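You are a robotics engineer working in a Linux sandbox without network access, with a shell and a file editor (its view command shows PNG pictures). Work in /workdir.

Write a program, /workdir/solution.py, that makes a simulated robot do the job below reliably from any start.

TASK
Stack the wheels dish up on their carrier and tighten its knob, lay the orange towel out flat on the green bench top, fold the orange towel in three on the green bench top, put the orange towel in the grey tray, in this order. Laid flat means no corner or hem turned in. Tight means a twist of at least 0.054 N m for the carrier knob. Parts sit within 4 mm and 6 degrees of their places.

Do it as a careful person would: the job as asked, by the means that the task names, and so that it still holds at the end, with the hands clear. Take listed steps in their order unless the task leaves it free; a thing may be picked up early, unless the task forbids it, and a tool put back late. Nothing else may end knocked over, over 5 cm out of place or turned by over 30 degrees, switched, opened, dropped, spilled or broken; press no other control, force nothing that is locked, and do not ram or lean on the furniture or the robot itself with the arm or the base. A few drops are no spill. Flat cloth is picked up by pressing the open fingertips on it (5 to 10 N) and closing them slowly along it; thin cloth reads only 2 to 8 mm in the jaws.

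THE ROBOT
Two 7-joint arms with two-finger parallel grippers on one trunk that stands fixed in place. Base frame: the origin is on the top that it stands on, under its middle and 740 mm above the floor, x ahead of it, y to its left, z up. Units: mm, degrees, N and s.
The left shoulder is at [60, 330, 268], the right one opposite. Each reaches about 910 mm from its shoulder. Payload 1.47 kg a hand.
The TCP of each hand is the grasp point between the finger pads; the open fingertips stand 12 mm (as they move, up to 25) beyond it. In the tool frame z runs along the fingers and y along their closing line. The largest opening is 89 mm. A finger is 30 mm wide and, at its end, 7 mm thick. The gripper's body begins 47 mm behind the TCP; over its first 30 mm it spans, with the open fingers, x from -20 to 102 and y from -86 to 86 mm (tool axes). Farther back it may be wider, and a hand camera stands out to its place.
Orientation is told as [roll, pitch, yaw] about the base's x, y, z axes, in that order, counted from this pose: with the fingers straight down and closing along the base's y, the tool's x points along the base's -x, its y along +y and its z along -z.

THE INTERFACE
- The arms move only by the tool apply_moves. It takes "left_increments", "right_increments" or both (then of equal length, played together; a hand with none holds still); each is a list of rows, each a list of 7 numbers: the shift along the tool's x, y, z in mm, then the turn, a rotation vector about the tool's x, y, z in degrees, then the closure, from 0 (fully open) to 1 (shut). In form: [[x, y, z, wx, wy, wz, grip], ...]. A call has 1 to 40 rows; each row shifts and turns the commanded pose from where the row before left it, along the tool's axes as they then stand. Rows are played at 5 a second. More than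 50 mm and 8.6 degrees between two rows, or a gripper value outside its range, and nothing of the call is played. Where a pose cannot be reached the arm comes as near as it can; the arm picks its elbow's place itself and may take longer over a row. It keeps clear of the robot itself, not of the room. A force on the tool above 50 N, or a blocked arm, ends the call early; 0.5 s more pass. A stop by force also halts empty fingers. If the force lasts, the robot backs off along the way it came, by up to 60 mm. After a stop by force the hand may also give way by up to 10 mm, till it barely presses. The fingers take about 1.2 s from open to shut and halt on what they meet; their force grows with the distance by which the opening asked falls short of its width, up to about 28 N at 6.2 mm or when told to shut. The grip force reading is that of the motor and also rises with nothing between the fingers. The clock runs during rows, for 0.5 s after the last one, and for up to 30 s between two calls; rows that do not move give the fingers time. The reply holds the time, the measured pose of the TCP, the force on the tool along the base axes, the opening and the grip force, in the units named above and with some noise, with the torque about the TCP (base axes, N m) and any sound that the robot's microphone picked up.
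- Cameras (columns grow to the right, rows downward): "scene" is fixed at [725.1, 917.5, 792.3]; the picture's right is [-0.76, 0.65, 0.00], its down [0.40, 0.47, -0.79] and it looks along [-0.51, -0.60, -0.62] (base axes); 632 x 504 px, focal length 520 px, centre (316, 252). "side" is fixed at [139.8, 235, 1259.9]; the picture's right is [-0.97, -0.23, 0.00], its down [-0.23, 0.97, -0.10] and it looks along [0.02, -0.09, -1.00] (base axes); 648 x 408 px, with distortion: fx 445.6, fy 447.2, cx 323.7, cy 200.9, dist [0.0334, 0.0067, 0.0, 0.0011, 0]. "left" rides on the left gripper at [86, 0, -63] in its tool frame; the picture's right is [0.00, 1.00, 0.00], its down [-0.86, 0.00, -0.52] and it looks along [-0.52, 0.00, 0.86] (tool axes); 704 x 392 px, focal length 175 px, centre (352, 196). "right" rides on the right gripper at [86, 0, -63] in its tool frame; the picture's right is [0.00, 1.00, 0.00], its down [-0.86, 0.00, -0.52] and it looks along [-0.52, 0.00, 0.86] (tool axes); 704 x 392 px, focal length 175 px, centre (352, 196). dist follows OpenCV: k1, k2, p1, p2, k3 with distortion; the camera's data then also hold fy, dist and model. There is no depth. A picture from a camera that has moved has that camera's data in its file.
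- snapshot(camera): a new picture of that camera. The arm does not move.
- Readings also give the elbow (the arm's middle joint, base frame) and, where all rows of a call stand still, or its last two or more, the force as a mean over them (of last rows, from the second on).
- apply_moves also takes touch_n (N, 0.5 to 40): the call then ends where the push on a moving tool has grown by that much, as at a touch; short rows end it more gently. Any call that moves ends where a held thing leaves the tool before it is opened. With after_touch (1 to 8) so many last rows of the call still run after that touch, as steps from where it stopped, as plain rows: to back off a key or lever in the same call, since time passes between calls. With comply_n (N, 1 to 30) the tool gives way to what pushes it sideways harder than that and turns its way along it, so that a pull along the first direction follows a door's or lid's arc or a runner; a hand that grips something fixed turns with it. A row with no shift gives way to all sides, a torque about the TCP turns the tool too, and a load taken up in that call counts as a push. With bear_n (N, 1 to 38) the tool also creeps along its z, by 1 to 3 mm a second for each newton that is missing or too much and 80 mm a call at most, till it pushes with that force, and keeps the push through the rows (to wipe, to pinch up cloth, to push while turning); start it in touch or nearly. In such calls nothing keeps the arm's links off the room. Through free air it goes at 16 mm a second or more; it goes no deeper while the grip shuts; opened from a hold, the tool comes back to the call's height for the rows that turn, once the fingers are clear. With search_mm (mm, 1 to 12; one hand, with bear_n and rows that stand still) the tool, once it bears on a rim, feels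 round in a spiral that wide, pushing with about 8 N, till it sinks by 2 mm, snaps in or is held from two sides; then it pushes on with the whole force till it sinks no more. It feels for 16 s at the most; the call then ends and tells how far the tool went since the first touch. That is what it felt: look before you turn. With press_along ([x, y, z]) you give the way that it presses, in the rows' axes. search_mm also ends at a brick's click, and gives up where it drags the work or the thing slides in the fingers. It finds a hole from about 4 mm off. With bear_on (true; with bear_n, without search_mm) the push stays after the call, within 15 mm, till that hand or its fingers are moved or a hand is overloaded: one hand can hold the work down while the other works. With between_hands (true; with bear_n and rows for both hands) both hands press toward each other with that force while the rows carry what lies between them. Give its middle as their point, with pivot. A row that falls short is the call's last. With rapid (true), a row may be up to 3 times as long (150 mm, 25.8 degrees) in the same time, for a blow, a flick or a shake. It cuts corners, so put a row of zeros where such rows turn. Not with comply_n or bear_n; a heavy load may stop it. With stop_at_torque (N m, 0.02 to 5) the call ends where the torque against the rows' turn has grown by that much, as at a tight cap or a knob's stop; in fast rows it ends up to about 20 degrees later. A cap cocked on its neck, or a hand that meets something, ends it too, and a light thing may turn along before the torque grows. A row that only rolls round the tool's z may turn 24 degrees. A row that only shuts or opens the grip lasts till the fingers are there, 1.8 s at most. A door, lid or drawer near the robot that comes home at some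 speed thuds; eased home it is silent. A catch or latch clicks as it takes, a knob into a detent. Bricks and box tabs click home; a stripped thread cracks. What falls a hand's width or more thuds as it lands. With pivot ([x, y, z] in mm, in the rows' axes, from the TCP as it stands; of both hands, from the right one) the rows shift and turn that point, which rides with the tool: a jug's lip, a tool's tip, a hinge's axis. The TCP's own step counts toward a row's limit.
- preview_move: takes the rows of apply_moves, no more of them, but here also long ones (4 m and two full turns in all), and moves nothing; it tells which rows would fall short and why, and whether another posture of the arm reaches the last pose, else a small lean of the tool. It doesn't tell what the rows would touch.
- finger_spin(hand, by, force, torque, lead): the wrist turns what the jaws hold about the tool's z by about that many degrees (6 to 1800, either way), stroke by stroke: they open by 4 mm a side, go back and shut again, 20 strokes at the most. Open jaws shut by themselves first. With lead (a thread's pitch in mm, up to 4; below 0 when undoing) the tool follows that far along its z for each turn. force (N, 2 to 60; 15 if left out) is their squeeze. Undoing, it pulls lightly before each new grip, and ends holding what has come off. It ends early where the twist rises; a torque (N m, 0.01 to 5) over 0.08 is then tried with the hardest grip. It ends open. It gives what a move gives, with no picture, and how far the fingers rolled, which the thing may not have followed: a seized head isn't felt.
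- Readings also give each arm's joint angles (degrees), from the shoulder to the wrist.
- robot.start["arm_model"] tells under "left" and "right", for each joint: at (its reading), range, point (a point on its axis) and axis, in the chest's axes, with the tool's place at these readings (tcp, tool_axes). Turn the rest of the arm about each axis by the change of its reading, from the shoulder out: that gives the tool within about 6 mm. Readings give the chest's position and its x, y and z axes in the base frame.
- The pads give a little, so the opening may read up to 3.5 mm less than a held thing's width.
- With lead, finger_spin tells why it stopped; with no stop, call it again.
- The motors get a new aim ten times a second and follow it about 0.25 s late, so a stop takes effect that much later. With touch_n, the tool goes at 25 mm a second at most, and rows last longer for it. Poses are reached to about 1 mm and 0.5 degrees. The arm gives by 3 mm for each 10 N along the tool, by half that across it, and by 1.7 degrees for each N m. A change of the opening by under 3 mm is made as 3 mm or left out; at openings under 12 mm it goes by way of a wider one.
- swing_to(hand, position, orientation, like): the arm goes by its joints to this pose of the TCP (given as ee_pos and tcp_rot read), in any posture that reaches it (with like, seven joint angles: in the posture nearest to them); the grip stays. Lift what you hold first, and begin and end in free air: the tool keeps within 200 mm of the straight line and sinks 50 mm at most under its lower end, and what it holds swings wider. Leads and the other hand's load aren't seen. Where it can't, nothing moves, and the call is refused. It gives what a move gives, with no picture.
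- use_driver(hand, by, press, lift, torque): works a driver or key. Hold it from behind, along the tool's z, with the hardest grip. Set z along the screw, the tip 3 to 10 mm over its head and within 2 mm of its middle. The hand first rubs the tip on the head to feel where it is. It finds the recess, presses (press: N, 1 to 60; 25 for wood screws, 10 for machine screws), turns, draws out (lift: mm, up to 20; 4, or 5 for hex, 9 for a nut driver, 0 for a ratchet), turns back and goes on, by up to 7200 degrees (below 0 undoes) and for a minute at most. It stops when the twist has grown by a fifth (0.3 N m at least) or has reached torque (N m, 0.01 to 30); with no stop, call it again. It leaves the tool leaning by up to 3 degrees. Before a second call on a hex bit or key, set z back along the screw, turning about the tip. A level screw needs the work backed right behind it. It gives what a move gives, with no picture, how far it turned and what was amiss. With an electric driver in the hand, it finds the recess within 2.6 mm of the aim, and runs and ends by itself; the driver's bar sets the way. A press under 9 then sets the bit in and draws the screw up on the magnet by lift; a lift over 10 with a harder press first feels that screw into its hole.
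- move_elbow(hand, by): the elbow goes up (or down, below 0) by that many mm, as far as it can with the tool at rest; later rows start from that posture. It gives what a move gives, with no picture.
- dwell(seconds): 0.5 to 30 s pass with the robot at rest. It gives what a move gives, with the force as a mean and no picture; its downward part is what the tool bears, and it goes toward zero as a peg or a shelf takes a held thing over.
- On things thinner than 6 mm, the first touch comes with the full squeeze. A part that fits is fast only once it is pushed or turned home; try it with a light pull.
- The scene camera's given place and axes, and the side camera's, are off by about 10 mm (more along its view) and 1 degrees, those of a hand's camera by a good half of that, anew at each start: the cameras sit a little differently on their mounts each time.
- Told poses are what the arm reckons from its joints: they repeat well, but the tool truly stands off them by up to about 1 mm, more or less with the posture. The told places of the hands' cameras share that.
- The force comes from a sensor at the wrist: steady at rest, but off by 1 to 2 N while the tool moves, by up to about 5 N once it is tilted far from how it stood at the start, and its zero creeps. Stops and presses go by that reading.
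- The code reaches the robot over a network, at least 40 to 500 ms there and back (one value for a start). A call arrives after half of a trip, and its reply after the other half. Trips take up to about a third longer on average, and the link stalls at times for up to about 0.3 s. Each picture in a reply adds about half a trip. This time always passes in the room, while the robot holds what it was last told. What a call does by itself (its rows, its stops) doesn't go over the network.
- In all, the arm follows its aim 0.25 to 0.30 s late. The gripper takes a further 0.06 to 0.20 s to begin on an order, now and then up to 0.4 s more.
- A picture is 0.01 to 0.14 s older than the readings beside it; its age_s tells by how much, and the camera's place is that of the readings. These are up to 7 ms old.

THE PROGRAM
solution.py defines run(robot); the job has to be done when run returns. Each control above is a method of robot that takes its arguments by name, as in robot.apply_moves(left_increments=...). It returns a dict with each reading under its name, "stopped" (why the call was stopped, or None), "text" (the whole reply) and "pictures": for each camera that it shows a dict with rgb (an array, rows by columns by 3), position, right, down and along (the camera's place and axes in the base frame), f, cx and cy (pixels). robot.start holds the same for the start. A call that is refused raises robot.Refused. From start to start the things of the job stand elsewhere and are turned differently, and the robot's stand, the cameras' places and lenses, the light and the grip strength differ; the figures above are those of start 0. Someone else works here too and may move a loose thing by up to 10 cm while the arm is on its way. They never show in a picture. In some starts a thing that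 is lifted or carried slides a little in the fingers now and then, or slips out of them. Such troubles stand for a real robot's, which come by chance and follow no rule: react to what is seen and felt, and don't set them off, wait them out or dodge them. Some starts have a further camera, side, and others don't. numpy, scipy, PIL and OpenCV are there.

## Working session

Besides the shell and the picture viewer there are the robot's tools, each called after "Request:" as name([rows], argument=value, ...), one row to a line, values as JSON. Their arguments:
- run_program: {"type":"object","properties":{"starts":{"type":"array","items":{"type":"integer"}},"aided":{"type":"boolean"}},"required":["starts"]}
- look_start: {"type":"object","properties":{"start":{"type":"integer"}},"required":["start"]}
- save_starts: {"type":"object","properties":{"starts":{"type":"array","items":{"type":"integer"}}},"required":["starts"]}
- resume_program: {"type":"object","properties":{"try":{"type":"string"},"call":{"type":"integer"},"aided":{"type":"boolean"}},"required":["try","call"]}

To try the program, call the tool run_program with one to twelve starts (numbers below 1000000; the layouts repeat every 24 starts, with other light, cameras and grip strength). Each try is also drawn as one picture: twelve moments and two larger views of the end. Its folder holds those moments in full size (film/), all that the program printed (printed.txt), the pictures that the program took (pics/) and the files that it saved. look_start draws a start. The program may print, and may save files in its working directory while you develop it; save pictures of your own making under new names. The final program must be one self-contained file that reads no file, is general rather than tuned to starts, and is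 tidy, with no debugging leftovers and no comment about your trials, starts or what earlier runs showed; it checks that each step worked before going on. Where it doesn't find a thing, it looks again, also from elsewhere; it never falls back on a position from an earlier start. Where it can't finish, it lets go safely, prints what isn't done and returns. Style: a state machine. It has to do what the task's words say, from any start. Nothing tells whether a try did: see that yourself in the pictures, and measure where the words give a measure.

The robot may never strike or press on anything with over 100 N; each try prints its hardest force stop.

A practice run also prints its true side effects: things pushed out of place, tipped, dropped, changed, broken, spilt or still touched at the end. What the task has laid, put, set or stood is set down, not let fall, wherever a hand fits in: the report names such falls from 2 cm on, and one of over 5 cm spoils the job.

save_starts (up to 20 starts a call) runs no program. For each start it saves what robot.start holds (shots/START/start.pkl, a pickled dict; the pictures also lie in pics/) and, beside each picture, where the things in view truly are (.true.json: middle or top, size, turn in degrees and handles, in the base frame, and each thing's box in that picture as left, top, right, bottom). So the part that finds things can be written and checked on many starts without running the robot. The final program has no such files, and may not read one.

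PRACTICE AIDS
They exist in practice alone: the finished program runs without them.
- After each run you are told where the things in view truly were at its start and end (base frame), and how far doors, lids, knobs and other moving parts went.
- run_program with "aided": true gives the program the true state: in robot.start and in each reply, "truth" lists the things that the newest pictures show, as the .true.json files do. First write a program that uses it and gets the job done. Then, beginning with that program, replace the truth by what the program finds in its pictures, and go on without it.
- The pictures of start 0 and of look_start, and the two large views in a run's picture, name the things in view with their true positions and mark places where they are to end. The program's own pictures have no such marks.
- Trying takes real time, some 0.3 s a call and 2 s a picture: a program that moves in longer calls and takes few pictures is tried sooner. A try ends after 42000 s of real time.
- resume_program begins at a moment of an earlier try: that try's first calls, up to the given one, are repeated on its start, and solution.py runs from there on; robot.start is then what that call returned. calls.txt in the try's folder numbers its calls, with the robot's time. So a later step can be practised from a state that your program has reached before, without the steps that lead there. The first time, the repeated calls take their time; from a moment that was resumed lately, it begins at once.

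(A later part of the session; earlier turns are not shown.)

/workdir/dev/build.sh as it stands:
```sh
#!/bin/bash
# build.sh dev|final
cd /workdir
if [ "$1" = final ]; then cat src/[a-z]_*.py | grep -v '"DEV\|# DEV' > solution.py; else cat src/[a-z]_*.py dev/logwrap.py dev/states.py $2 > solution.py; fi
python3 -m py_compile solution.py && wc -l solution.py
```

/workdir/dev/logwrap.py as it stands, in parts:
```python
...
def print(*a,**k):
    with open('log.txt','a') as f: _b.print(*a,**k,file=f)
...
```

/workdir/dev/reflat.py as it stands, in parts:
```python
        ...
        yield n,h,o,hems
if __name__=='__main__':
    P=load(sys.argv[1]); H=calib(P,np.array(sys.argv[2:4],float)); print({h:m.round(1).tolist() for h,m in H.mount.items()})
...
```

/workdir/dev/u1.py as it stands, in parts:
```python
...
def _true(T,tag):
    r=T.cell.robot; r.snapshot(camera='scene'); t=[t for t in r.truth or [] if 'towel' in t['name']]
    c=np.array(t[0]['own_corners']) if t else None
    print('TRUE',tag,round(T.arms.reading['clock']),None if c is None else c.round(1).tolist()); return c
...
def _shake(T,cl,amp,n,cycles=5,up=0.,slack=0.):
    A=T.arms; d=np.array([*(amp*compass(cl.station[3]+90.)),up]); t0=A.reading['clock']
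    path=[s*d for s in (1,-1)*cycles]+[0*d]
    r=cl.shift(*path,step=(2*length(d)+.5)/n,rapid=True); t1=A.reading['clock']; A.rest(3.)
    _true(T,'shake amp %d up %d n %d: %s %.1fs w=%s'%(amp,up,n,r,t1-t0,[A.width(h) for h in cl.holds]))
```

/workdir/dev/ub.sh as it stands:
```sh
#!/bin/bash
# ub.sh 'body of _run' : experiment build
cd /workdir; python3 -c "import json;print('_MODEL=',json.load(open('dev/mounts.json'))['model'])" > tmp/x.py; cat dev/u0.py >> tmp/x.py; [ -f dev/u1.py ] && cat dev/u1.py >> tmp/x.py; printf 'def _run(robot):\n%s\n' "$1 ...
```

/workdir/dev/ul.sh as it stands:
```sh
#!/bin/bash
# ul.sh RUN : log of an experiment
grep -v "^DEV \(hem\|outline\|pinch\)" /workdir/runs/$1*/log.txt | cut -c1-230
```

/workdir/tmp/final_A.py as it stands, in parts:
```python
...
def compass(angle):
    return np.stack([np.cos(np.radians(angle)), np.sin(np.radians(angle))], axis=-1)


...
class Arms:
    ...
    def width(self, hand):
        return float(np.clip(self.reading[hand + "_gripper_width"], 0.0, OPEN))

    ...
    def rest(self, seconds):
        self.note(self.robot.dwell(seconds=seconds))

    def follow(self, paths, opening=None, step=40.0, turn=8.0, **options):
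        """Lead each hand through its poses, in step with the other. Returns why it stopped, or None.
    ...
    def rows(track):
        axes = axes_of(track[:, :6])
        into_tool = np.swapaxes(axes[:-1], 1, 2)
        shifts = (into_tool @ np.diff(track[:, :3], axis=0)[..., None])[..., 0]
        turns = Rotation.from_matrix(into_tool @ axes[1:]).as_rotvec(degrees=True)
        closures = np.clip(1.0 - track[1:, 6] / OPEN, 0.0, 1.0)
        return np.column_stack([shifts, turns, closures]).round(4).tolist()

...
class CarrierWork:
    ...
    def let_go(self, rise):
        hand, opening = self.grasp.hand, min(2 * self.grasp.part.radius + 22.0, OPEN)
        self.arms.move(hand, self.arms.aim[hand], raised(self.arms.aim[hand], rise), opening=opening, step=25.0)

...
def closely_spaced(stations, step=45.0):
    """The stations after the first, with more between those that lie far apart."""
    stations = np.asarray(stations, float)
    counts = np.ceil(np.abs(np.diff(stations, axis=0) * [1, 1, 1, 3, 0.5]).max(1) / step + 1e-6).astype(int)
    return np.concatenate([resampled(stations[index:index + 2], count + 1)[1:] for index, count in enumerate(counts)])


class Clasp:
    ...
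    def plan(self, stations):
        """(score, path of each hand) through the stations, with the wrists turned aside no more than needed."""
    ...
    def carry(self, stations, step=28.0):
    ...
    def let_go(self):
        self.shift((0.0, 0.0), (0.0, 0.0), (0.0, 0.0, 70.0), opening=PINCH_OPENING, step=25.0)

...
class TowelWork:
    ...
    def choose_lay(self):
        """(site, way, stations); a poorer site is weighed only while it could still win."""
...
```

View /workdir/tmp/b.png

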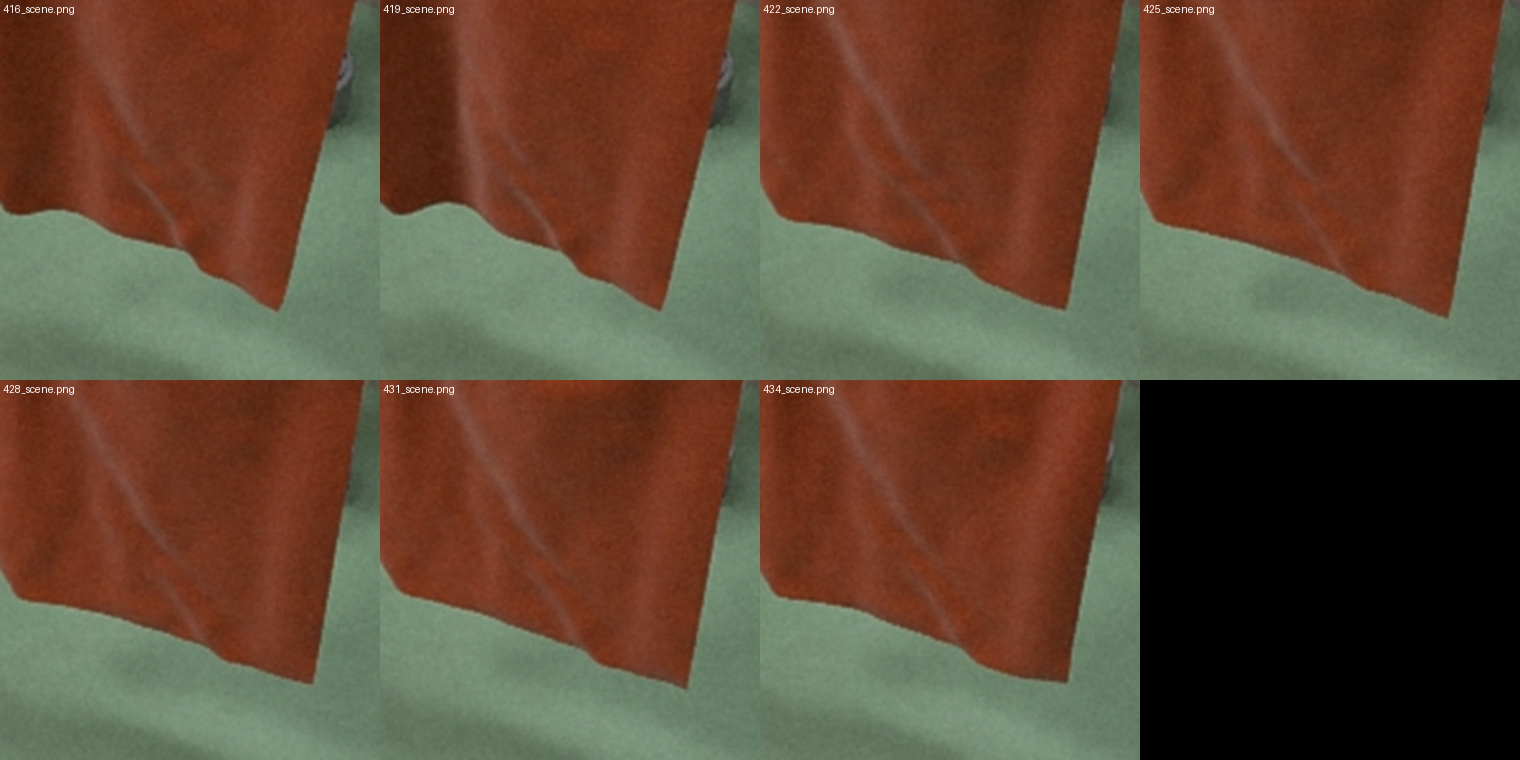

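View /workdir/tmp/a.png

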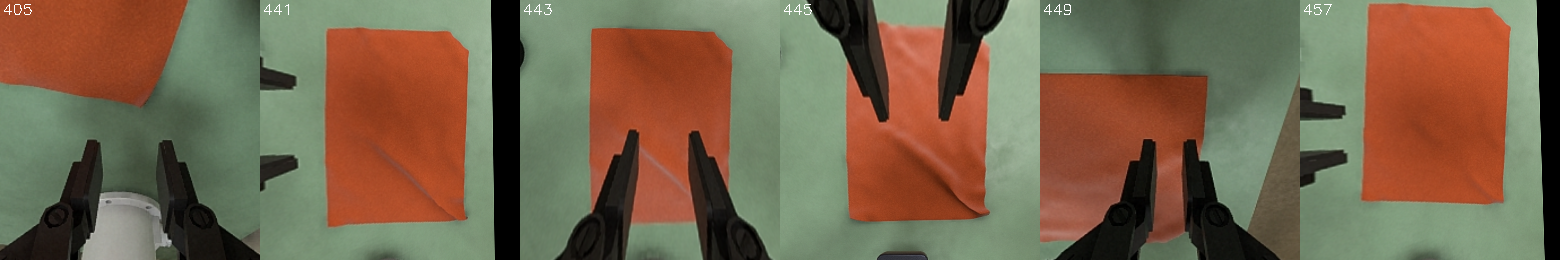

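```bash
cd /workdir && nproc && cat > dev/chain.py <<'EOF'
"""2D hanging-chain model for designing the fling. s along the lay, z up; the tail is to end at s=0."""
import numpy as np
N=13; G=9810.
def sim(rows,L,damp,quad,tau,stiff,T=None,dt=0.004,keep=False):
    """rows (B,R+1,2) hand waypoints 0.2 s apart; parameters (B,). Returns touch time, tip slope at touch, landing s, least s, shape at the end."""
    B,R=rows.shape[0],rows.shape[1]-1; T=T or R*.2+.5; h=(L/(N-1))[:,None]
    p=np.zeros((B,N,2)); p[...,0]=rows[:,:1,0]; p[...,1]=rows[:,:1,1]-h*np.arange(N); v=np.zeros_like(p)
    a=rows[:,0].copy(); b=a.copy(); tt=np.full(B,np.nan); slope=np.zeros(B); land=np.zeros(B); least=p[...,0].min(1); film=[]; vz=np.zeros(B); most=least.copy()
    w=np.ones(N); w[0]=0; w[-1]=2
    for k in range(int(T/dt)):
        t=k*dt; i=min(int(t/.2),R-1); f=min(t/.2-i,1.); aim=rows[:,i]*(1-f)+rows[:,i+1]*f
        a+=(aim-a)*(dt/tau)[:,None]; b+=(a-b)*(dt/tau)[:,None]
        tan=np.gradient(p,axis=1); tan/=np.linalg.norm(tan,axis=-1,keepdims=True)+1e-9; nor=tan[...,::-1]*[1,-1]
        vn=(v*nor).sum(-1,keepdims=True)
        acc=-nor*vn*(damp[:,None,None]+quad[:,None,None]*np.abs(vn)); acc[...,1]-=G
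        c=p[:,:-2]-2*p[:,1:-1]+p[:,2:]+.02*(v[:,:-2]-2*v[:,1:-1]+v[:,2:]); kb=(G*stiff**3/h[:,0]**4)[:,None,None]*c
        fb=np.zeros_like(p); fb[:,:-2]-=kb; fb[:,1:-1]+=2*kb; fb[:,2:]-=kb
        v+=(acc+fb*w[:,None])*dt; q=p+v*dt; q[:,0]=b
        for _ in range(2):
            d=np.diff(q,axis=1); l=np.linalg.norm(d,axis=-1); u=d/l[...,None]; C=l-h
            off=-w[1:-1]*(u[:,:-1]*u[:,1:]).sum(-1); dia=np.tile(w[:-1]+w[1:],(B,1))
            for j in range(1,N-1): m=off[:,j-1]/dia[:,j-1]; dia[:,j]-=m*off[:,j-1]; C[:,j]-=m*C[:,j-1]
            lam=np.zeros_like(C); lam[:,-1]=C[:,-1]/dia[:,-1]
            for j in range(N-3,-1,-1): lam[:,j]=(C[:,j]-off[:,j]*lam[:,j+1])/dia[:,j]
            dq=np.zeros_like(q); dq[:,:-1]+=lam[...,None]*u; dq[:,1:]-=lam[...,None]*u; q+=dq*w[:,None]
            pen=np.maximum(-q[...,1],0); q[...,1]+=pen; ds=q[...,0]-p[...,0]; q[...,0]-=np.sign(ds)*np.minimum(np.abs(ds),.35*pen)
        new=np.isnan(tt)&(q[...,1].min(1)<12); e=q[:,-3]-q[:,-1]
        tt[new]=t; slope[new]=np.degrees(np.arctan2(e[new,0],e[new,1])); land[new]=q[new,-1,0]
        v=(q-p)/dt; p=q; least=np.minimum(least,p[...,0].min(1)); most=np.maximum(most,p[...,0].max(1))
        if keep and k%12==0: film.append(p.copy())
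    return tt,slope,land,least,most,p,film
MODELS=np.array([(L,d,qd,tau,st) for L,d,qd,tau,st in [(330,.5,0,.04,12),(330,2.5,0,.04,20),(330,.5,.003,.10,20),(330,2.,.003,.07,12),(315,1.,.001,.10,12),(340,1.,.001,.04,20),(340,3.,0,.10,16),(315,.5,0,.07,20)]],float)
def judge(P,models=MODELS,keep=False):
    M=len(models); rows=np.repeat(P,M,0); m=np.tile(models,(len(P),1))
    r=sim(rows,*m.T,keep=keep); return [x.reshape(len(P),M,*x.shape[1:]) for x in r[:6]]+[r[6]]
if __name__=='__main__':
    import sys; rng=np.random.default_rng(int(sys.argv[1])); R=int(sys.argv[2]); vmax=float(sys.argv[3])
    mean=np.array([np.interp(np.linspace(0,1,R+1),[0,.4,1],y) for y in ([220,60,300],[375,375,130])]).T; sd=np.full_like(mean,45.)
    for it in range(22):
        P=mean+sd*rng.standard_normal((90,R+1,2)); P[0]=mean; P[:,0,1]=np.maximum(P[:,0,1],365); P[...,1]=np.clip(P[...,1],90,420); P[...,0]=np.clip(P[...,0],-40,330)
        for i in range(R):
            d=P[:,i+1]-P[:,i]; P[:,i+1]=P[:,i]+d*np.minimum(1,vmax/np.linalg.norm(d,axis=1))[:,None]
        tt,sl,land,least,most,p,_=judge(P); sl=np.where(np.isnan(tt),-90,sl); s=75-np.abs(sl-85)*np.where(sl>85,1.,1.)+10
        slack=330-np.abs(np.diff(p[...,0],axis=-1).clip(None,0).sum(-1))
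        sc=s-.5*np.maximum(-60-least,0)-.3*np.maximum(p[...,-1,0]-0,0)-1.*(330-slack)
        score=.5*sc.min(1)+.5*sc.mean(1); o=np.argsort(-score)[:14]; mean=P[o].mean(0); sd=.5*sd+.5*(P[o].std(0)+2)
    b=o[0]; print('R',R,'v',vmax,'score %.0f'%score[b],P[b].round().astype(int).tolist(),'\n  slope',sl[b].round(),'t',tt[b].round(2),'\n  land',land[b].round(),'least',least[b].round(),'end',p[b,:,-1,0].round())
EOF
export OMP_NUM_THREADS=1; time (for a in "1 4 145" "2 5 145" "3 6 145" "4 5 120" "5 7 145" "6 6 120"; do python3 dev/chain.py $a & done; wait)
```

```text
2
R 4 v 145.0 score 22 [[191, 391], [150, 415], [24, 371], [136, 350], [1, 298]] 
  slope [72. 65. 46. 57. 33. 77. 48. 44.] t [0.92 0.89 0.9  0.89 0.93 0.89 0.87 0.92] 
  land [18.  5. -3.  9.  8. -1.  1. -7.] least [-87. -53. -18. -10. -29. -70.   1. -71.] end [23. 20.  1. 34. 26. 24.  6. 31.]
R 5 v 120.0 score 12 [[271, 382], [204, 385], [89, 347], [169, 370], [84, 286], [23, 310]] 
  slope [78. 71. 42. 54. 32. 79. 40. 44.] t [0.92 0.88 0.9  0.87 0.93 0.89 0.85 0.92] 
  land [ 1.  4. 32. 33. 41. -6. 43. 10.] least [-64. -26.  15. -15.  -1. -44.  13. -45.] end [ 36.   4.  15. -15.  13.  11.  13.  -2.]
R 5 v 145.0 score 23 [[308, 401], [227, 399], [91, 354], [176, 375], [79, 268], [24, 324]] 
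  slope [91. 84. 47. 59. 39. 94. 47. 51.] t [0.93 0.89 0.9  0.86 0.93 0.9  0.86 0.94] 
  land [-12. -15.  21.  22.  24. -24.  32. -10.] least [-74. -42.  16.  10.  -4. -58.  14. -64.] end [38. 40. 51. 26.  1. 23. 14. -6.]
R 6 v 145.0 score 17 [[161, 391], [242, 410], [102, 383], [208, 401], [129, 290], [38, 229], [69, 349]] 
  slope [117.  86.  46.  62.  41. 101.  41.  61.] t [0.9  0.89 0.93 0.91 0.96 0.89 0.89 0.95] 
  land [ 79.  67. 102.  96. 102.  64. 115.  76.] least [-17. -10.  38.   1.   9.  -9.  52.  -3.] end [82. 68. 42. 64. 59. 64. 53. 69.]
R 6 v 120.0 score 22 [[172, 365], [248, 349], [151, 409], [55, 384], [168, 354], [108, 260], [70, 348]] 
  slope [ 92.  85.  51.  65.  40. 101.  44.  48.] t [1.13 1.08 1.09 1.06 1.13 1.08 1.03 1.13] 
  land [15.  6. 13. 20. 22. -2. 26. -6.] least [-56. -30.   3.  14. -14. -41.  23. -61.] end [63. 59. 65. 54. 67. 61. 68. 58.]
R 7 v 145.0 score 21 [[271, 365], [180, 393], [212, 386], [68, 378], [155, 390], [71, 297], [23, 221], [65, 341]] 
  slope [101.  77.  46.  60.  38.  87.  43.  55.] t [1.08 1.08 1.12 1.1  1.15 1.08 1.09 1.14] 
  land [35. 16. 47. 38. 61. 15. 46. 57.] least [-26. -11.  28.   8.  -1. -19.  18.  -5.] end [72. 69. 58. 84. 77. 58. 46. 65.]
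real	1m6.292s
user	2m3.165s
sys	0m1.526s
```

```bash
cd /workdir && cat > dev/fling_opt.py <<'EOF'
import sys; sys.path.insert(0,'/workdir/dev')
from chain import *
def full(P):
    end=np.array([320.,50.]); return np.concatenate([P,P[:,-1:]+(end-P[:,-1:])*np.array([.4,.75,1.])[None,:,None]],1)
def score(P):
    tt,sl,land,least,most,p,_=judge(full(P)); sl=np.where(np.isnan(tt),-90,sl)
    s=85-np.abs(sl-85)*np.where(sl>85,.7,1.); short=330-(p[...,0,0]-p[...,-1,0])
    sc=s-.5*np.maximum(-60-least,0)-.4*np.maximum(p[...,-1,0]-25,0)-1.*np.diff(p[...,0],axis=-1).clip(0,None).sum(-1)
    return .5*sc.min(1)+.5*sc.mean(1),sl,tt,land,least,p
if __name__=='__main__':
    rng=np.random.default_rng(int(sys.argv[1])); mean=np.array(eval(sys.argv[2]),float); vmax=float(sys.argv[3]); R=len(mean)-1; sd=np.full_like(mean,35.)
    for it in range(26):
        P=mean+sd*rng.standard_normal((80,R+1,2)); P[0]=mean; P[:,0,1]=np.maximum(P[:,0,1],365); P[...,1]=np.clip(P[...,1],70,420); P[...,0]=np.clip(P[...,0],-20,330)
        for i in range(R):
            d=P[:,i+1]-P[:,i]; P[:,i+1]=P[:,i]+d*np.minimum(1,vmax/np.linalg.norm(d,axis=1))[:,None]
        sc,sl,tt,land,least,p=score(P); o=np.argsort(-sc)[:12]; mean=P[o].mean(0); sd=.6*sd+.4*(P[o].std(0)+3)
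    b=o[0]; print('R',R,'v',vmax,'score %.0f'%sc[b],P[b].round().astype(int).tolist(),'\n  slope',sl[b].round(),'t',tt[b].round(2),'\n  land',land[b].round(),'least',least[b].round(),'end',p[b,:,-1,0].round())
EOF
export OMP_NUM_THREADS=1; time (python3 dev/fling_opt.py 1 "[[300,370],[180,370],[70,370],[170,290],[250,180]]" 145 & python3 dev/fling_opt.py 2 "[[0,400],[130,380],[230,280],[280,150]]" 145; wait; python3 dev/fling_opt.py 3 "[[100,370],[200,370],[300,370],[200,370],[100,360],[180,270],[250,160]]" 145 & python3 dev/fling_opt.py 4 "[[320,370],[200,400],[90,400],[190,330],[260,220],[290,120]]" 145; wait)
```

```text
R 3 v 145.0 score 27 [[-20, 415], [94, 383], [104, 239], [216, 164]] 
  slope [55. 41. 30. 30. 34. 40. 25. 46.] t [0.38 0.37 0.44 0.4  0.47 0.36 0.42 0.44] 
  land [ -6. -19.  -1. -13.  15. -20. -14.  14.] least [-20. -23. -21. -20. -20. -23. -20. -22.] end [45. 11. 19.  8. 45. 11.  2. 60.]
R 4 v 145.0 score 54 [[302, 420], [161, 403], [78, 346], [187, 351], [135, 236]] 
  slope [118.  92.  57.  63.  58. 100.  47.  77.] t [0.9  0.87 0.87 0.84 0.9  0.87 0.82 0.91] 
  land [-16. -15.   8.  11.  10. -21.  14. -11.] least [-85. -46.   2.   9. -16. -61.  12. -71.] end [16.  9. 25. 22. 44.  0. 14. 38.]
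R 5 v 145.0 score 54 [[321, 383], [229, 405], [93, 355], [168, 395], [183, 251], [193, 106]] 
  slope [114.  86.  51.  59.  53.  94.  48.  69.] t [0.95 0.91 0.91 0.88 0.95 0.91 0.88 0.96] 
  land [-37. -35.  12.  11.  10. -44.  21. -21.] least [-87. -57.   9.   9. -10. -72.   8. -72.] end [19. 15. 17. 10. 27.  7.  8. 27.]
R 6 v 145.0 score 55 [[85, 395], [205, 409], [238, 349], [108, 413], [68, 407], [187, 344], [139, 232]] 
  slope [113.  89.  61.  64.  61.  99.  47.  86.] t [1.3  1.25 1.28 1.23 1.32 1.26 1.23 1.33] 
  land [-26.  -6.   3.  15.   5. -16.  14. -18.] least [-83. -33.  -9.  11. -32. -50.  14. -86.] end [ 8. 11. 24. 26. 43.  1. 17. 37.]
real	0m54.011s
user	1m41.362s
sys	0m0.699s
```

```bash
cd /workdir && cat >> dev/u1.py <<'EOF'
_PROFILE=[(290,400),(165,400),(60,355),(165,355),(135,240),(200,160),(262,95),(290,58)]
def _fling(T,profile=_PROFILE,shakes=((74,1,0),(52,1,52)),shift=0.):
    cl,A=T.clasp,T.arms; site,way,st=T.choose_lay(); end=st[-1]; print('fling site',np.round(site.centre),round(way),np.round(end))
    tail=end[:2]-329.*compass(way)
    S=np.array([[*(tail+(s+shift)*compass(way)),z,end[3],end[4]] for s,z in profile])
    mid=S[0].copy(); mid[:2]=site.centre; mid[2]=410.
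    cl.carry([mid])
    for amp,n,up in shakes: _shake(T,cl,amp,n,up=up)
    cl.carry([S[0]],step=15.); A.rest(2.5)
    score,paths=cl.plan(S[1:]); idx=np.cumsum([len(closely_spaced(S[i:i+2])) for i in range(len(S)-1)])-1
    P={h:p[idx] for h,p in paths.items()}; n0=T.cell.robot.n; t0=A.reading['clock']
    print('fling',round(score),A.follow(P,step=150.,turn=25.,rapid=True),'calls',T.cell.robot.n-n0,round(A.reading['clock']-t0,1),[A.width(h) for h in cl.holds])
    cl.station,cl.poses=S[-1].copy(),{h:p[-1] for h,p in P.items()}; _true(T,'flung')
    cl.carry(st[-2:]); cl.let_go()
    T.cell.towel,T.shape,T.next_hem=site.centre,site,compass(way+180.)
    T.lay_way,T.drag_way,T.drags,T.was_brushed,T.flaws=way,way+180.,0,False,[]
EOF
dev/ub.sh '    T=_fresh(robot,31).towel; A=T.arms; cl=_hang2(T,0.); _fling(T); _judge(T,"laid"); _drag(T); _judge(T,"drag")'
```

```text
2691 solution.py
```

Request:
resume_program(try="042_start31", call=342, aided=true)

```text
start 31: the program ran to its end; ended at 895 s after 54 calls; force stops 0; side effects: none; picture: runs/051_start31/film.png
truly, at the start (base frame, mm): wheel carrier middle [419.0, 278.0, 64.0], turned 156.0 degrees; dish wheel middle [319.0, 76.0, 13.0], turned 172.0 degrees; dish wheel middle [163.0, 77.0, 13.0], turned 6.0 degrees; dish wheel middle [258.0, 315.0, 13.0], turned -42.0 degrees; dish wheel middle [229.0, 216.0, 13.0], turned 127.0 degrees; carrier knob middle [441.0, 116.0, 9.0], turned 95.0 degrees; orange towel middle [344.0, -176.0, 13.0], its own corners [[296.0, -246.0, 1.0], [262.0, -158.0, 1.0], [496.0, -143.0, 4.0], [399.0, -209.0, 9.0]], 38% lying open; green bench top top [180.0, -120.0, 0.0], turned 90.0 degrees; grey tray top [315.0, -448.0, 4.0], turned 116.0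 degrees; grey tray middle [315.0, -448.0, 13.0], turned 116.0 degrees
truly, at the end (base frame, mm): wheel carrier middle [419.0, 277.0, 64.0], turned 156.0 degrees; dish wheel middle [419.0, 278.0, 79.0], turned 172.0 degrees; dish wheel middle [419.0, 277.0, 105.0], turned 5.0 degrees; dish wheel middle [420.0, 278.0, 27.0], turned 162.0 degrees; dish wheel middle [420.0, 277.0, 53.0], turned 127.0 degrees; carrier knob middle [419.0, 277.0, 126.0], turned -31.0 degrees; orange towel middle [325.0, -13.0, 1.0], its own corners [[504.0, 114.0, 1.0], [485.0, -128.0, 1.0], [154.0, -141.0, 1.0], [153.0, 108.0, 17.0]], 99% lying open; green bench top top [180.0, -120.0, 0.0], turned 90.0 degrees; grey tray top [315.0, -448.0, 4.0], turned 116.0 degrees
```

```bash
cd /workdir; dev/ul.sh 051 | grep -v "DEV \(corn\|unw\|carry\)" | tail -32; python3 dev/upics.py 051 300 0 240 12
```

```text
DEV widths [3.3, 2.6]
fling site [305.   0.] 180 [134.   0.   4.  90. 239.]
TRUE shake amp 74 up 0 n 1: None 3.6s w=[1.7, 2.6] 836 [[321.0, 101.0, 73.0], [293.0, -135.0, 92.0], [311.0, -141.0, 410.0], [310.0, 105.0, 428.0]]
TRUE shake amp 52 up 52 n 1: None 3.7s w=[1.7, 2.6] 844 [[321.0, 105.0, 72.0], [289.0, -132.0, 92.0], [311.0, -141.0, 409.0], [310.0, 105.0, 428.0]]
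fling 0 None calls 1 2.8 [1.7, 2.6]
TRUE flung 853 [[485.0, 100.0, 1.0], [455.0, -137.0, 1.0], [179.0, -143.0, 58.0], [178.0, 104.0, 76.0]]
RESULT laid blunt [17, 10] flaw [9, 2] sides -4 9 [[459, 115, 1], [440, -125, 1], [118, -145, 2], [110, 102, 18]] 0.98 # 40
DEV drag 361 45.0 0
RESULT drag blunt [14, 8] flaw [5, 0] sides -7 16 [[504, 114, 1], [485, -128, 1], [154, -141, 1], [153, 108, 17]] 0.99 # 54
```

View /workdir/tmp/a.png

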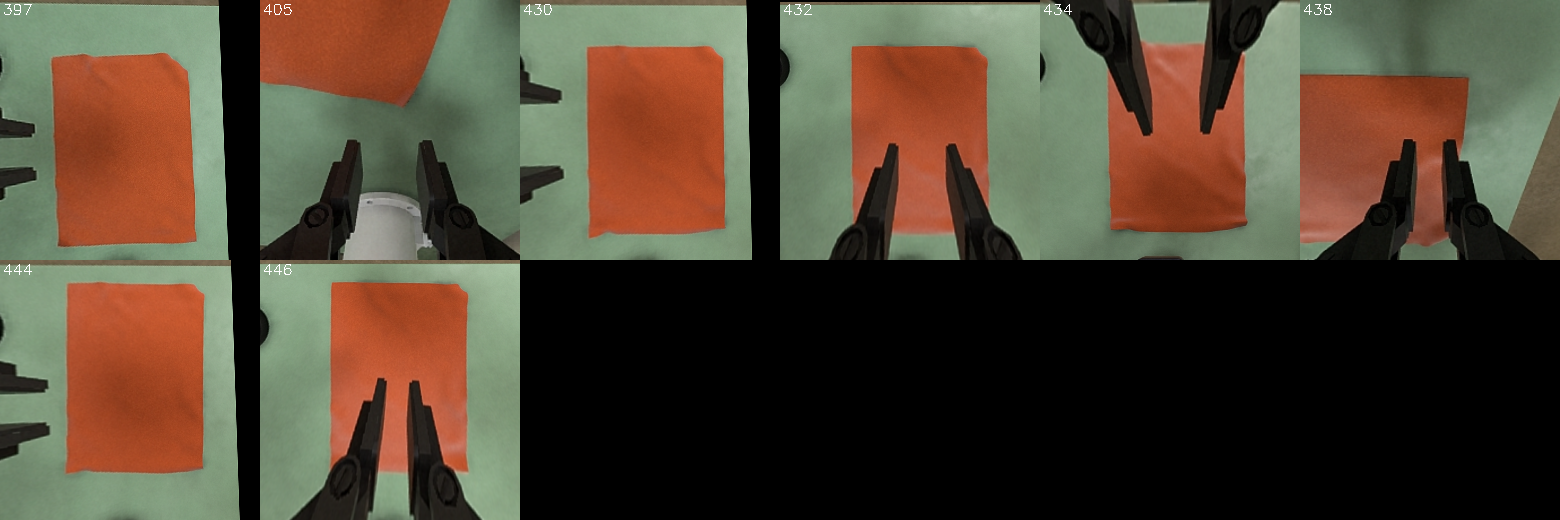

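```bash
cd /workdir && cat >> dev/u1.py <<'EOF'
def _edge(T,shakes=((74,1,0),(52,1,52)),edge=535.):
    cl,A=T.clasp,T.arms; site,way,st=T.choose_lay(); end=st[-1]; print('edge site',np.round(site.centre),round(way),np.round(end))
    mid=end.copy(); mid[:2]=site.centre; mid[2]=410.
    cl.carry([mid])
    for amp,n,up in shakes: _shake(T,cl,amp,n,up=up)
    S=np.array([[edge+dx,end[1],z,end[3],end[4]] for dx,z in ((45,380),(45,230),(-60,200),(-180,130),(-280,70),(-350,50))])
    cl.carry(S[:2]); _true(T,'below'); cl.carry(S[2:],step=20.); _true(T,'over')
    cl.carry(st[-2:]); cl.let_go()
    T.cell.towel,T.shape,T.next_hem=site.centre,site,compass(way+180.)
    T.lay_way,T.drag_way,T.drags,T.was_brushed,T.flaws=way,way+180.,0,False,[]
EOF
dev/ub.sh '    T=_fresh(robot,31).towel; A=T.arms; cl=_hang2(T,0.); _edge(T); _judge(T,"laid"); _drag(T); _judge(T,"drag")'
```

```text
2701 solution.py
```

Request:
resume_program(try="042_start31", call=342, aided=true)

```text
start 31: the program ran to its end; ended at 894 s after 51 calls; force stops 0; side effects: none; picture: runs/052_start31/film.png
truly, at the start (base frame, mm): wheel carrier middle [419.0, 278.0, 64.0], turned 156.0 degrees; dish wheel middle [319.0, 76.0, 13.0], turned 172.0 degrees; dish wheel middle [163.0, 77.0, 13.0], turned 6.0 degrees; dish wheel middle [258.0, 315.0, 13.0], turned -42.0 degrees; dish wheel middle [229.0, 216.0, 13.0], turned 127.0 degrees; carrier knob middle [441.0, 116.0, 9.0], turned 95.0 degrees; orange towel middle [344.0, -176.0, 13.0], its own corners [[296.0, -246.0, 1.0], [262.0, -158.0, 1.0], [496.0, -143.0, 4.0], [399.0, -209.0, 9.0]], 38% lying open; green bench top top [180.0, -120.0, 0.0], turned 90.0 degrees; grey tray top [315.0, -448.0, 4.0], turned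 116.0 degrees; grey tray middle [315.0, -448.0, 13.0], turned 116.0 degrees
truly, at the end (base frame, mm): wheel carrier middle [419.0, 277.0, 64.0], turned 156.0 degrees; dish wheel middle [419.0, 278.0, 79.0], turned 172.0 degrees; dish wheel middle [419.0, 277.0, 105.0], turned 5.0 degrees; dish wheel middle [420.0, 278.0, 27.0], turned 162.0 degrees; dish wheel middle [420.0, 277.0, 53.0], turned 127.0 degrees; carrier knob middle [419.0, 277.0, 126.0], turned -31.0 degrees; orange towel middle [325.0, -15.0, 1.0], its own corners [[506.0, 106.0, 1.0], [496.0, -150.0, 1.0], [150.0, -137.0, 1.0], [157.0, 111.0, 16.0]], 100% lying open; green bench top top [180.0, -120.0, 0.0], turned 90.0 degrees; grey tray top [315.0, -448.0, 4.0], turned 116.0 degrees
```

```bash
cd /workdir; dev/ul.sh 052 | grep -v "DEV \(corn\|unw\|carry\)" | tail -32; python3 dev/upics.py 052 300 0 240 6
```

```text
DEV widths [2.0, 3.6]
edge site [305.   0.] 180 [134.   0.   4.  90. 230.]
TRUE shake amp 74 up 0 n 1: None 3.0s w=[2.0, 2.3] 836 [[318.0, 111.0, 78.0], [288.0, -113.0, 99.0], [310.0, -133.0, 410.0], [309.0, 99.0, 428.0]]
TRUE shake amp 52 up 52 n 1: None 3.7s w=[2.0, 2.3] 843 [[319.0, 113.0, 78.0], [291.0, -123.0, 92.0], [311.0, -132.0, 409.0], [310.0, 99.0, 428.0]]
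TRUE below 849 [[596.0, 113.0, -101.0], [557.0, -119.0, -86.0], [585.0, -133.0, 230.0], [585.0, 98.0, 249.0]]
TRUE over 856 [[500.0, 107.0, 1.0], [494.0, -147.0, 1.0], [189.0, -132.0, 49.0], [190.0, 99.0, 68.0]]
RESULT laid blunt [4, 10] flaw [-4, 2] sides -1 10 [[460, 106, 1], [451, -150, 1], [116, -142, 1], [112, 104, 17]] 0.98 # 38
DEV drag 359 45.0 0
RESULT drag blunt [3, 9] flaw [-5, 0] sides -4 1 [[506, 106, 1], [496, -150, 1], [150, -137, 1], [157, 111, 16]] 1.0 # 51
```

View /workdir/tmp/a.png

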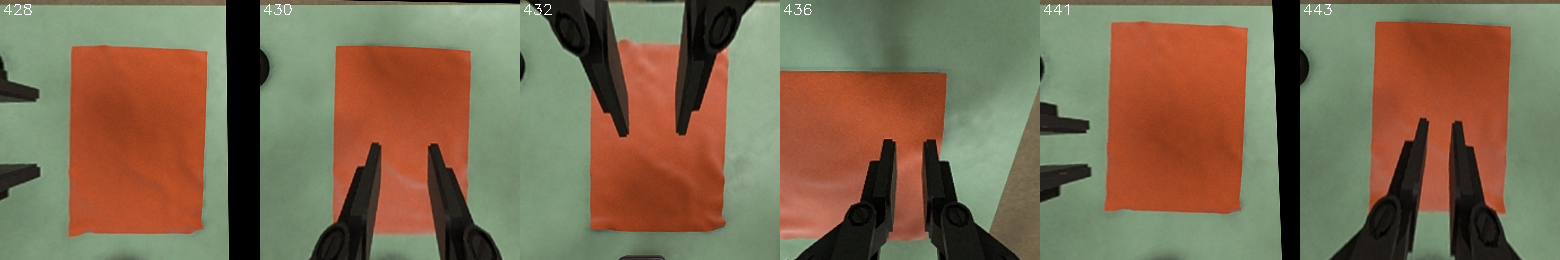

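```bash
cd /workdir && sed -n '/^class Bench/,/^def /p' src/b_vision.py | head -60; grep -n "def clearance" -A14 src/c_cell.py; grep -n "def blocks" -A16 src/c_cell.py; grep -n "HEM_INSET" src/*.py; echo; cat runs/0{3[4-9],40,42}_*/printed.txt 2>/dev/null | grep -v "^DEV" | grep "LIFT_TOWEL\|LAY_TOWEL" | sed 's/[0-9.]\+/N/g' | sort | uniq -c | sort -rn | head; cat runs/0{3[4-9],40}_*/log.txt | grep -c "DEV LAY_TOWEL"; cat runs/0{3[4-9],40}_*/log.txt | grep "^LIFT_TOWEL\|^LAY_TOWEL" | sed 's/[0-9.]\+/N/g' | sort | uniq -c | sort -rn | head
```

```text
class Bench:
    """The outline of the green top, as far as the views show it."""

    def __init__(self, views):
        below = []
        for view in views:
            for patch in blobs(view.bench_mask(), 1500):
                points = view.on_plane(patch, 0.0)
                below.append(points[view.is_above(points)])
        if sum(map(len, below)) < 1500:
            raise Setback("the bench top is not in view")
        points = np.concatenate(below).astype(np.float32)
        hull = cv2.convexHull(points)
        self.corners, self.area = hull[:, 0].astype(float), cv2.contourArea(hull)
        self.inward = turned(unit(np.roll(self.corners, -1, 0) - self.corners), 90.0)
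        self.low, self.high = self.corners.min(0), self.corners.max(0)

    def margin(self, points):
        """How far inside the outline the points lie."""
        return (points[..., :2] @ self.inward.T - (self.corners * self.inward).sum(1)).min(-1)


def ring_share(view, mask, centre, radius, z):
60:    def clearance(self, points):
61-        """How far the points lie from the bench's edge and from all that stands on it."""
62-        blocks = self.blocks() + TRUNK + PEDESTALS + ([] if self.tray is None else [tray_outline(self.tray)])
63-        return np.minimum.reduce([block.gap(points) for block in blocks] + [self.bench.margin(points)])
64-
65-    def floor(self, point):
66-        return TRAY_FLOOR if self.tray is not None and tray_outline(self.tray).gap(point) < 0.0 else 0.0
67-
68-    def misses_at(self, point):
69-        return sum(length(point - miss) < 12.0 for miss in self.missed_pinches)
70-
71-    def is_waiting(self, hand):
72-        return min(length(self.arms.aim[hand] - pose) for pose in (parked(hand), aside(hand))) < 10.0
73-
74-    def go(self, goals, **how):
47:    def blocks(self, but=None):
48-        """The rigid things as obstacles, but for the one at the given place."""
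49-        blocks = [Block(wheel, WHEEL_RADIUS, WHEEL_HEIGHT) for wheel in self.wheels]
50-        if self.knob is not None:
51-            blocks.append(Block(self.knob, KNOB_RADIUS, KNOB_HEIGHT))
52-        if self.carrier is not None:
53-            blocks += [Block(self.carrier, FOOT_RADIUS, FOOT_HEIGHT),
54-                       Block(self.carrier, WHEEL_RADIUS, hub_level(self.stacked)),
55-                       Block(self.carrier, KNOB_RADIUS, STACK_TOP + KNOB_HEIGHT)]
56-        if self.tray is not None:
57-            blocks += tray_walls(self.tray)
58-        return [block for block in blocks if but is None or length(block.centre - but) > 1.0]
59-
60-    def clearance(self, points):
61-        """How far the points lie from the bench's edge and from all that stands on it."""
62-        blocks = self.blocks() + TRUNK + PEDESTALS + ([] if self.tray is None else [tray_outline(self.tray)])
63-        return np.minimum.reduce([block.gap(points) for block in blocks] + [self.bench.margin(points)])
src/f_towel.py:5:HEM_INSET = 12.0  # of a pinch, from the edge of the cloth

      1 LIFT_TOWEL: the towel slipped out
      1 LIFT_TOWEL: stopped in row N (left hand): the force on the tool passed its limit at N N (the readings are from after the stop); the commanded pose is now the measured one
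263
     10 LAY_TOWEL: there is no room for the elbow
      4 LIFT_TOWEL: there is no clear way for the arm
      4 LIFT_TOWEL: the towel slipped out
      2 LIFT_TOWEL: stopped in row N (right hand): the held thing left the tool; the commanded pose is now the measured one
      2 LIFT_TOWEL: stopped in row N (left hand): the held thing left the tool; the commanded pose is now the measured one
      2 LIFT_TOWEL: an arm fell short
      1 LIFT_TOWEL: the left arm fell short of its goal
      1 LIFT_TOWEL: stopped in row N (left hand): the arm was blocked (arm near the robot's body); the commanded pose is now the measured one
```

```bash
cd /workdir && cat dev/dryall.sh; wc -l dev/dry*.py dev/fakebot.py; sed -n 1,90p dev/dry.py 2>/dev/null | cut -c1-260; grep -n "class State" -A28 src/c_cell.py | head -40
```

```text
#!/bin/bash
cd /workdir
(timeout 550 python3 dev/dry.py q 0 1 2 3 4 5 6 7 8 9 > tmp/d1.txt 2>&1 &  timeout 550 python3 dev/dry.py q 10 11 12 13 14 15 16 17 18 19 > tmp/d2.txt 2>&1; wait); cat tmp/d1.txt tmp/d2.txt | sed 's/_TOWEL//g' | cut -c1-260
  34 dev/dry.py
  19 dev/dryx.py
  50 dev/fakebot.py
 103 total
import sys; sys.path.insert(0,'/workdir/dev')
from fakebot import *
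KEEP={k:v for k,v in vars(S.TowelWork).items() if callable(v)}
V=json.load(open('/workdir/tmp/towelviews.json'))
for st in map(int,sys.argv[2:]):
    if 'X' in os.environ:
        for k,v in KEEP.items(): setattr(S.TowelWork,k,v)
        os.environ['ST']=str(st); S._os=os; exec(open(os.environ['X']).read(),S.__dict__)
    c=truth_cell(st); c.wheels=[]; c.knob=None; c.stacked=4; F=Fake(c,c.robot.start); c.robot=c.arms.robot=F; T=S.TowelWork(c); log=[]
    S.print=(lambda *a:print(*a)) if sys.argv[1]=='v' else (lambda *a:log.append(a[1]) if a[0]=='DEV carry' else log.append('D%d/%d'%a[2:]) if a[0]=='DEV drag' else log.append('F%d/%d/%d'%a[1:4]) if a[0]=='DEV fold' else log.append('S'+' '.join(map(str,a[1:]))
    F.poly=S.Outline(S.View(pic(V[str(st)])),c.towel).points if str(st) in V else np.array([t for t in c.truth if 'towel' in t['name']][0]['corners'])[:,:2]
    state=S.State.CHECK_TOWEL; R=lambda o:S.oblong_corners(o,1.5)[[0,2,3,1]]; t0=time.time()
    for k in range(40):
        F.state=state.name
        try: new=getattr(T,state.name.lower())()
        except S.NoWay as e: log.append('NOWAY'); state=S.State.CHECK_TOWEL; continue
        except S.Setback as e:
            print(st,state.name,e); tb=e.__traceback__
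            while tb.tb_next: tb=tb.tb_next
            L=tb.tb_frame.f_locals
            if 'late' in L:
                print('WHY',c.arms.aim,L['goals'],{h:round(v[0]) for h,v in L['late'].items()},{h:round(v[0]) for h,v in L.get('early',{}).items()})
                for h,v in {**L['late'],**L.get('early',{})}.items(): b=S.Body(h,v[1],L['wide'][h]); print(h,b.room(c.blocks()).round(),b.gap_to(L['now'][S.OTHER[h]]).round())
            break
        if state.name=='LAY_TOWEL':
            F.poly=R(S.Oblong(T.shape.centre,T.shape.angle+90,357.,255.)) if T.was_held_lengthwise else R(T.shape._replace(length=357.,width=255.))
            F.long=getattr(F,'long',0) or (T.was_held_lengthwise)
            if 'FLAP' in os.environ and not F.long: F.poly=R(T.shape._replace(length=357.,width=205.))
            log.append('[%d@%d]'%(T.clasp.station[4],T.shape.angle))
        if state.name=='FOLD_TOWEL': F.poly=R(S.Oblong(c.towel,T.shape.angle,258,119))
        if state.name=='STOW_TOWEL': F.poly=R(S.Oblong(c.tray.centre,c.tray.angle,255,119))
        state=new
        if state.name=='DONE' or 'FLAP' in os.environ and state.name=='FOLD_TOWEL': break
    print(st,state.name,k,'calls',F.n,'elbows',getattr(F,'el',0),'t %.0f cpu %.0f'%(F.t,time.time()-t0),' '.join(map(str,log)),F.warn or '',flush=True)
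```

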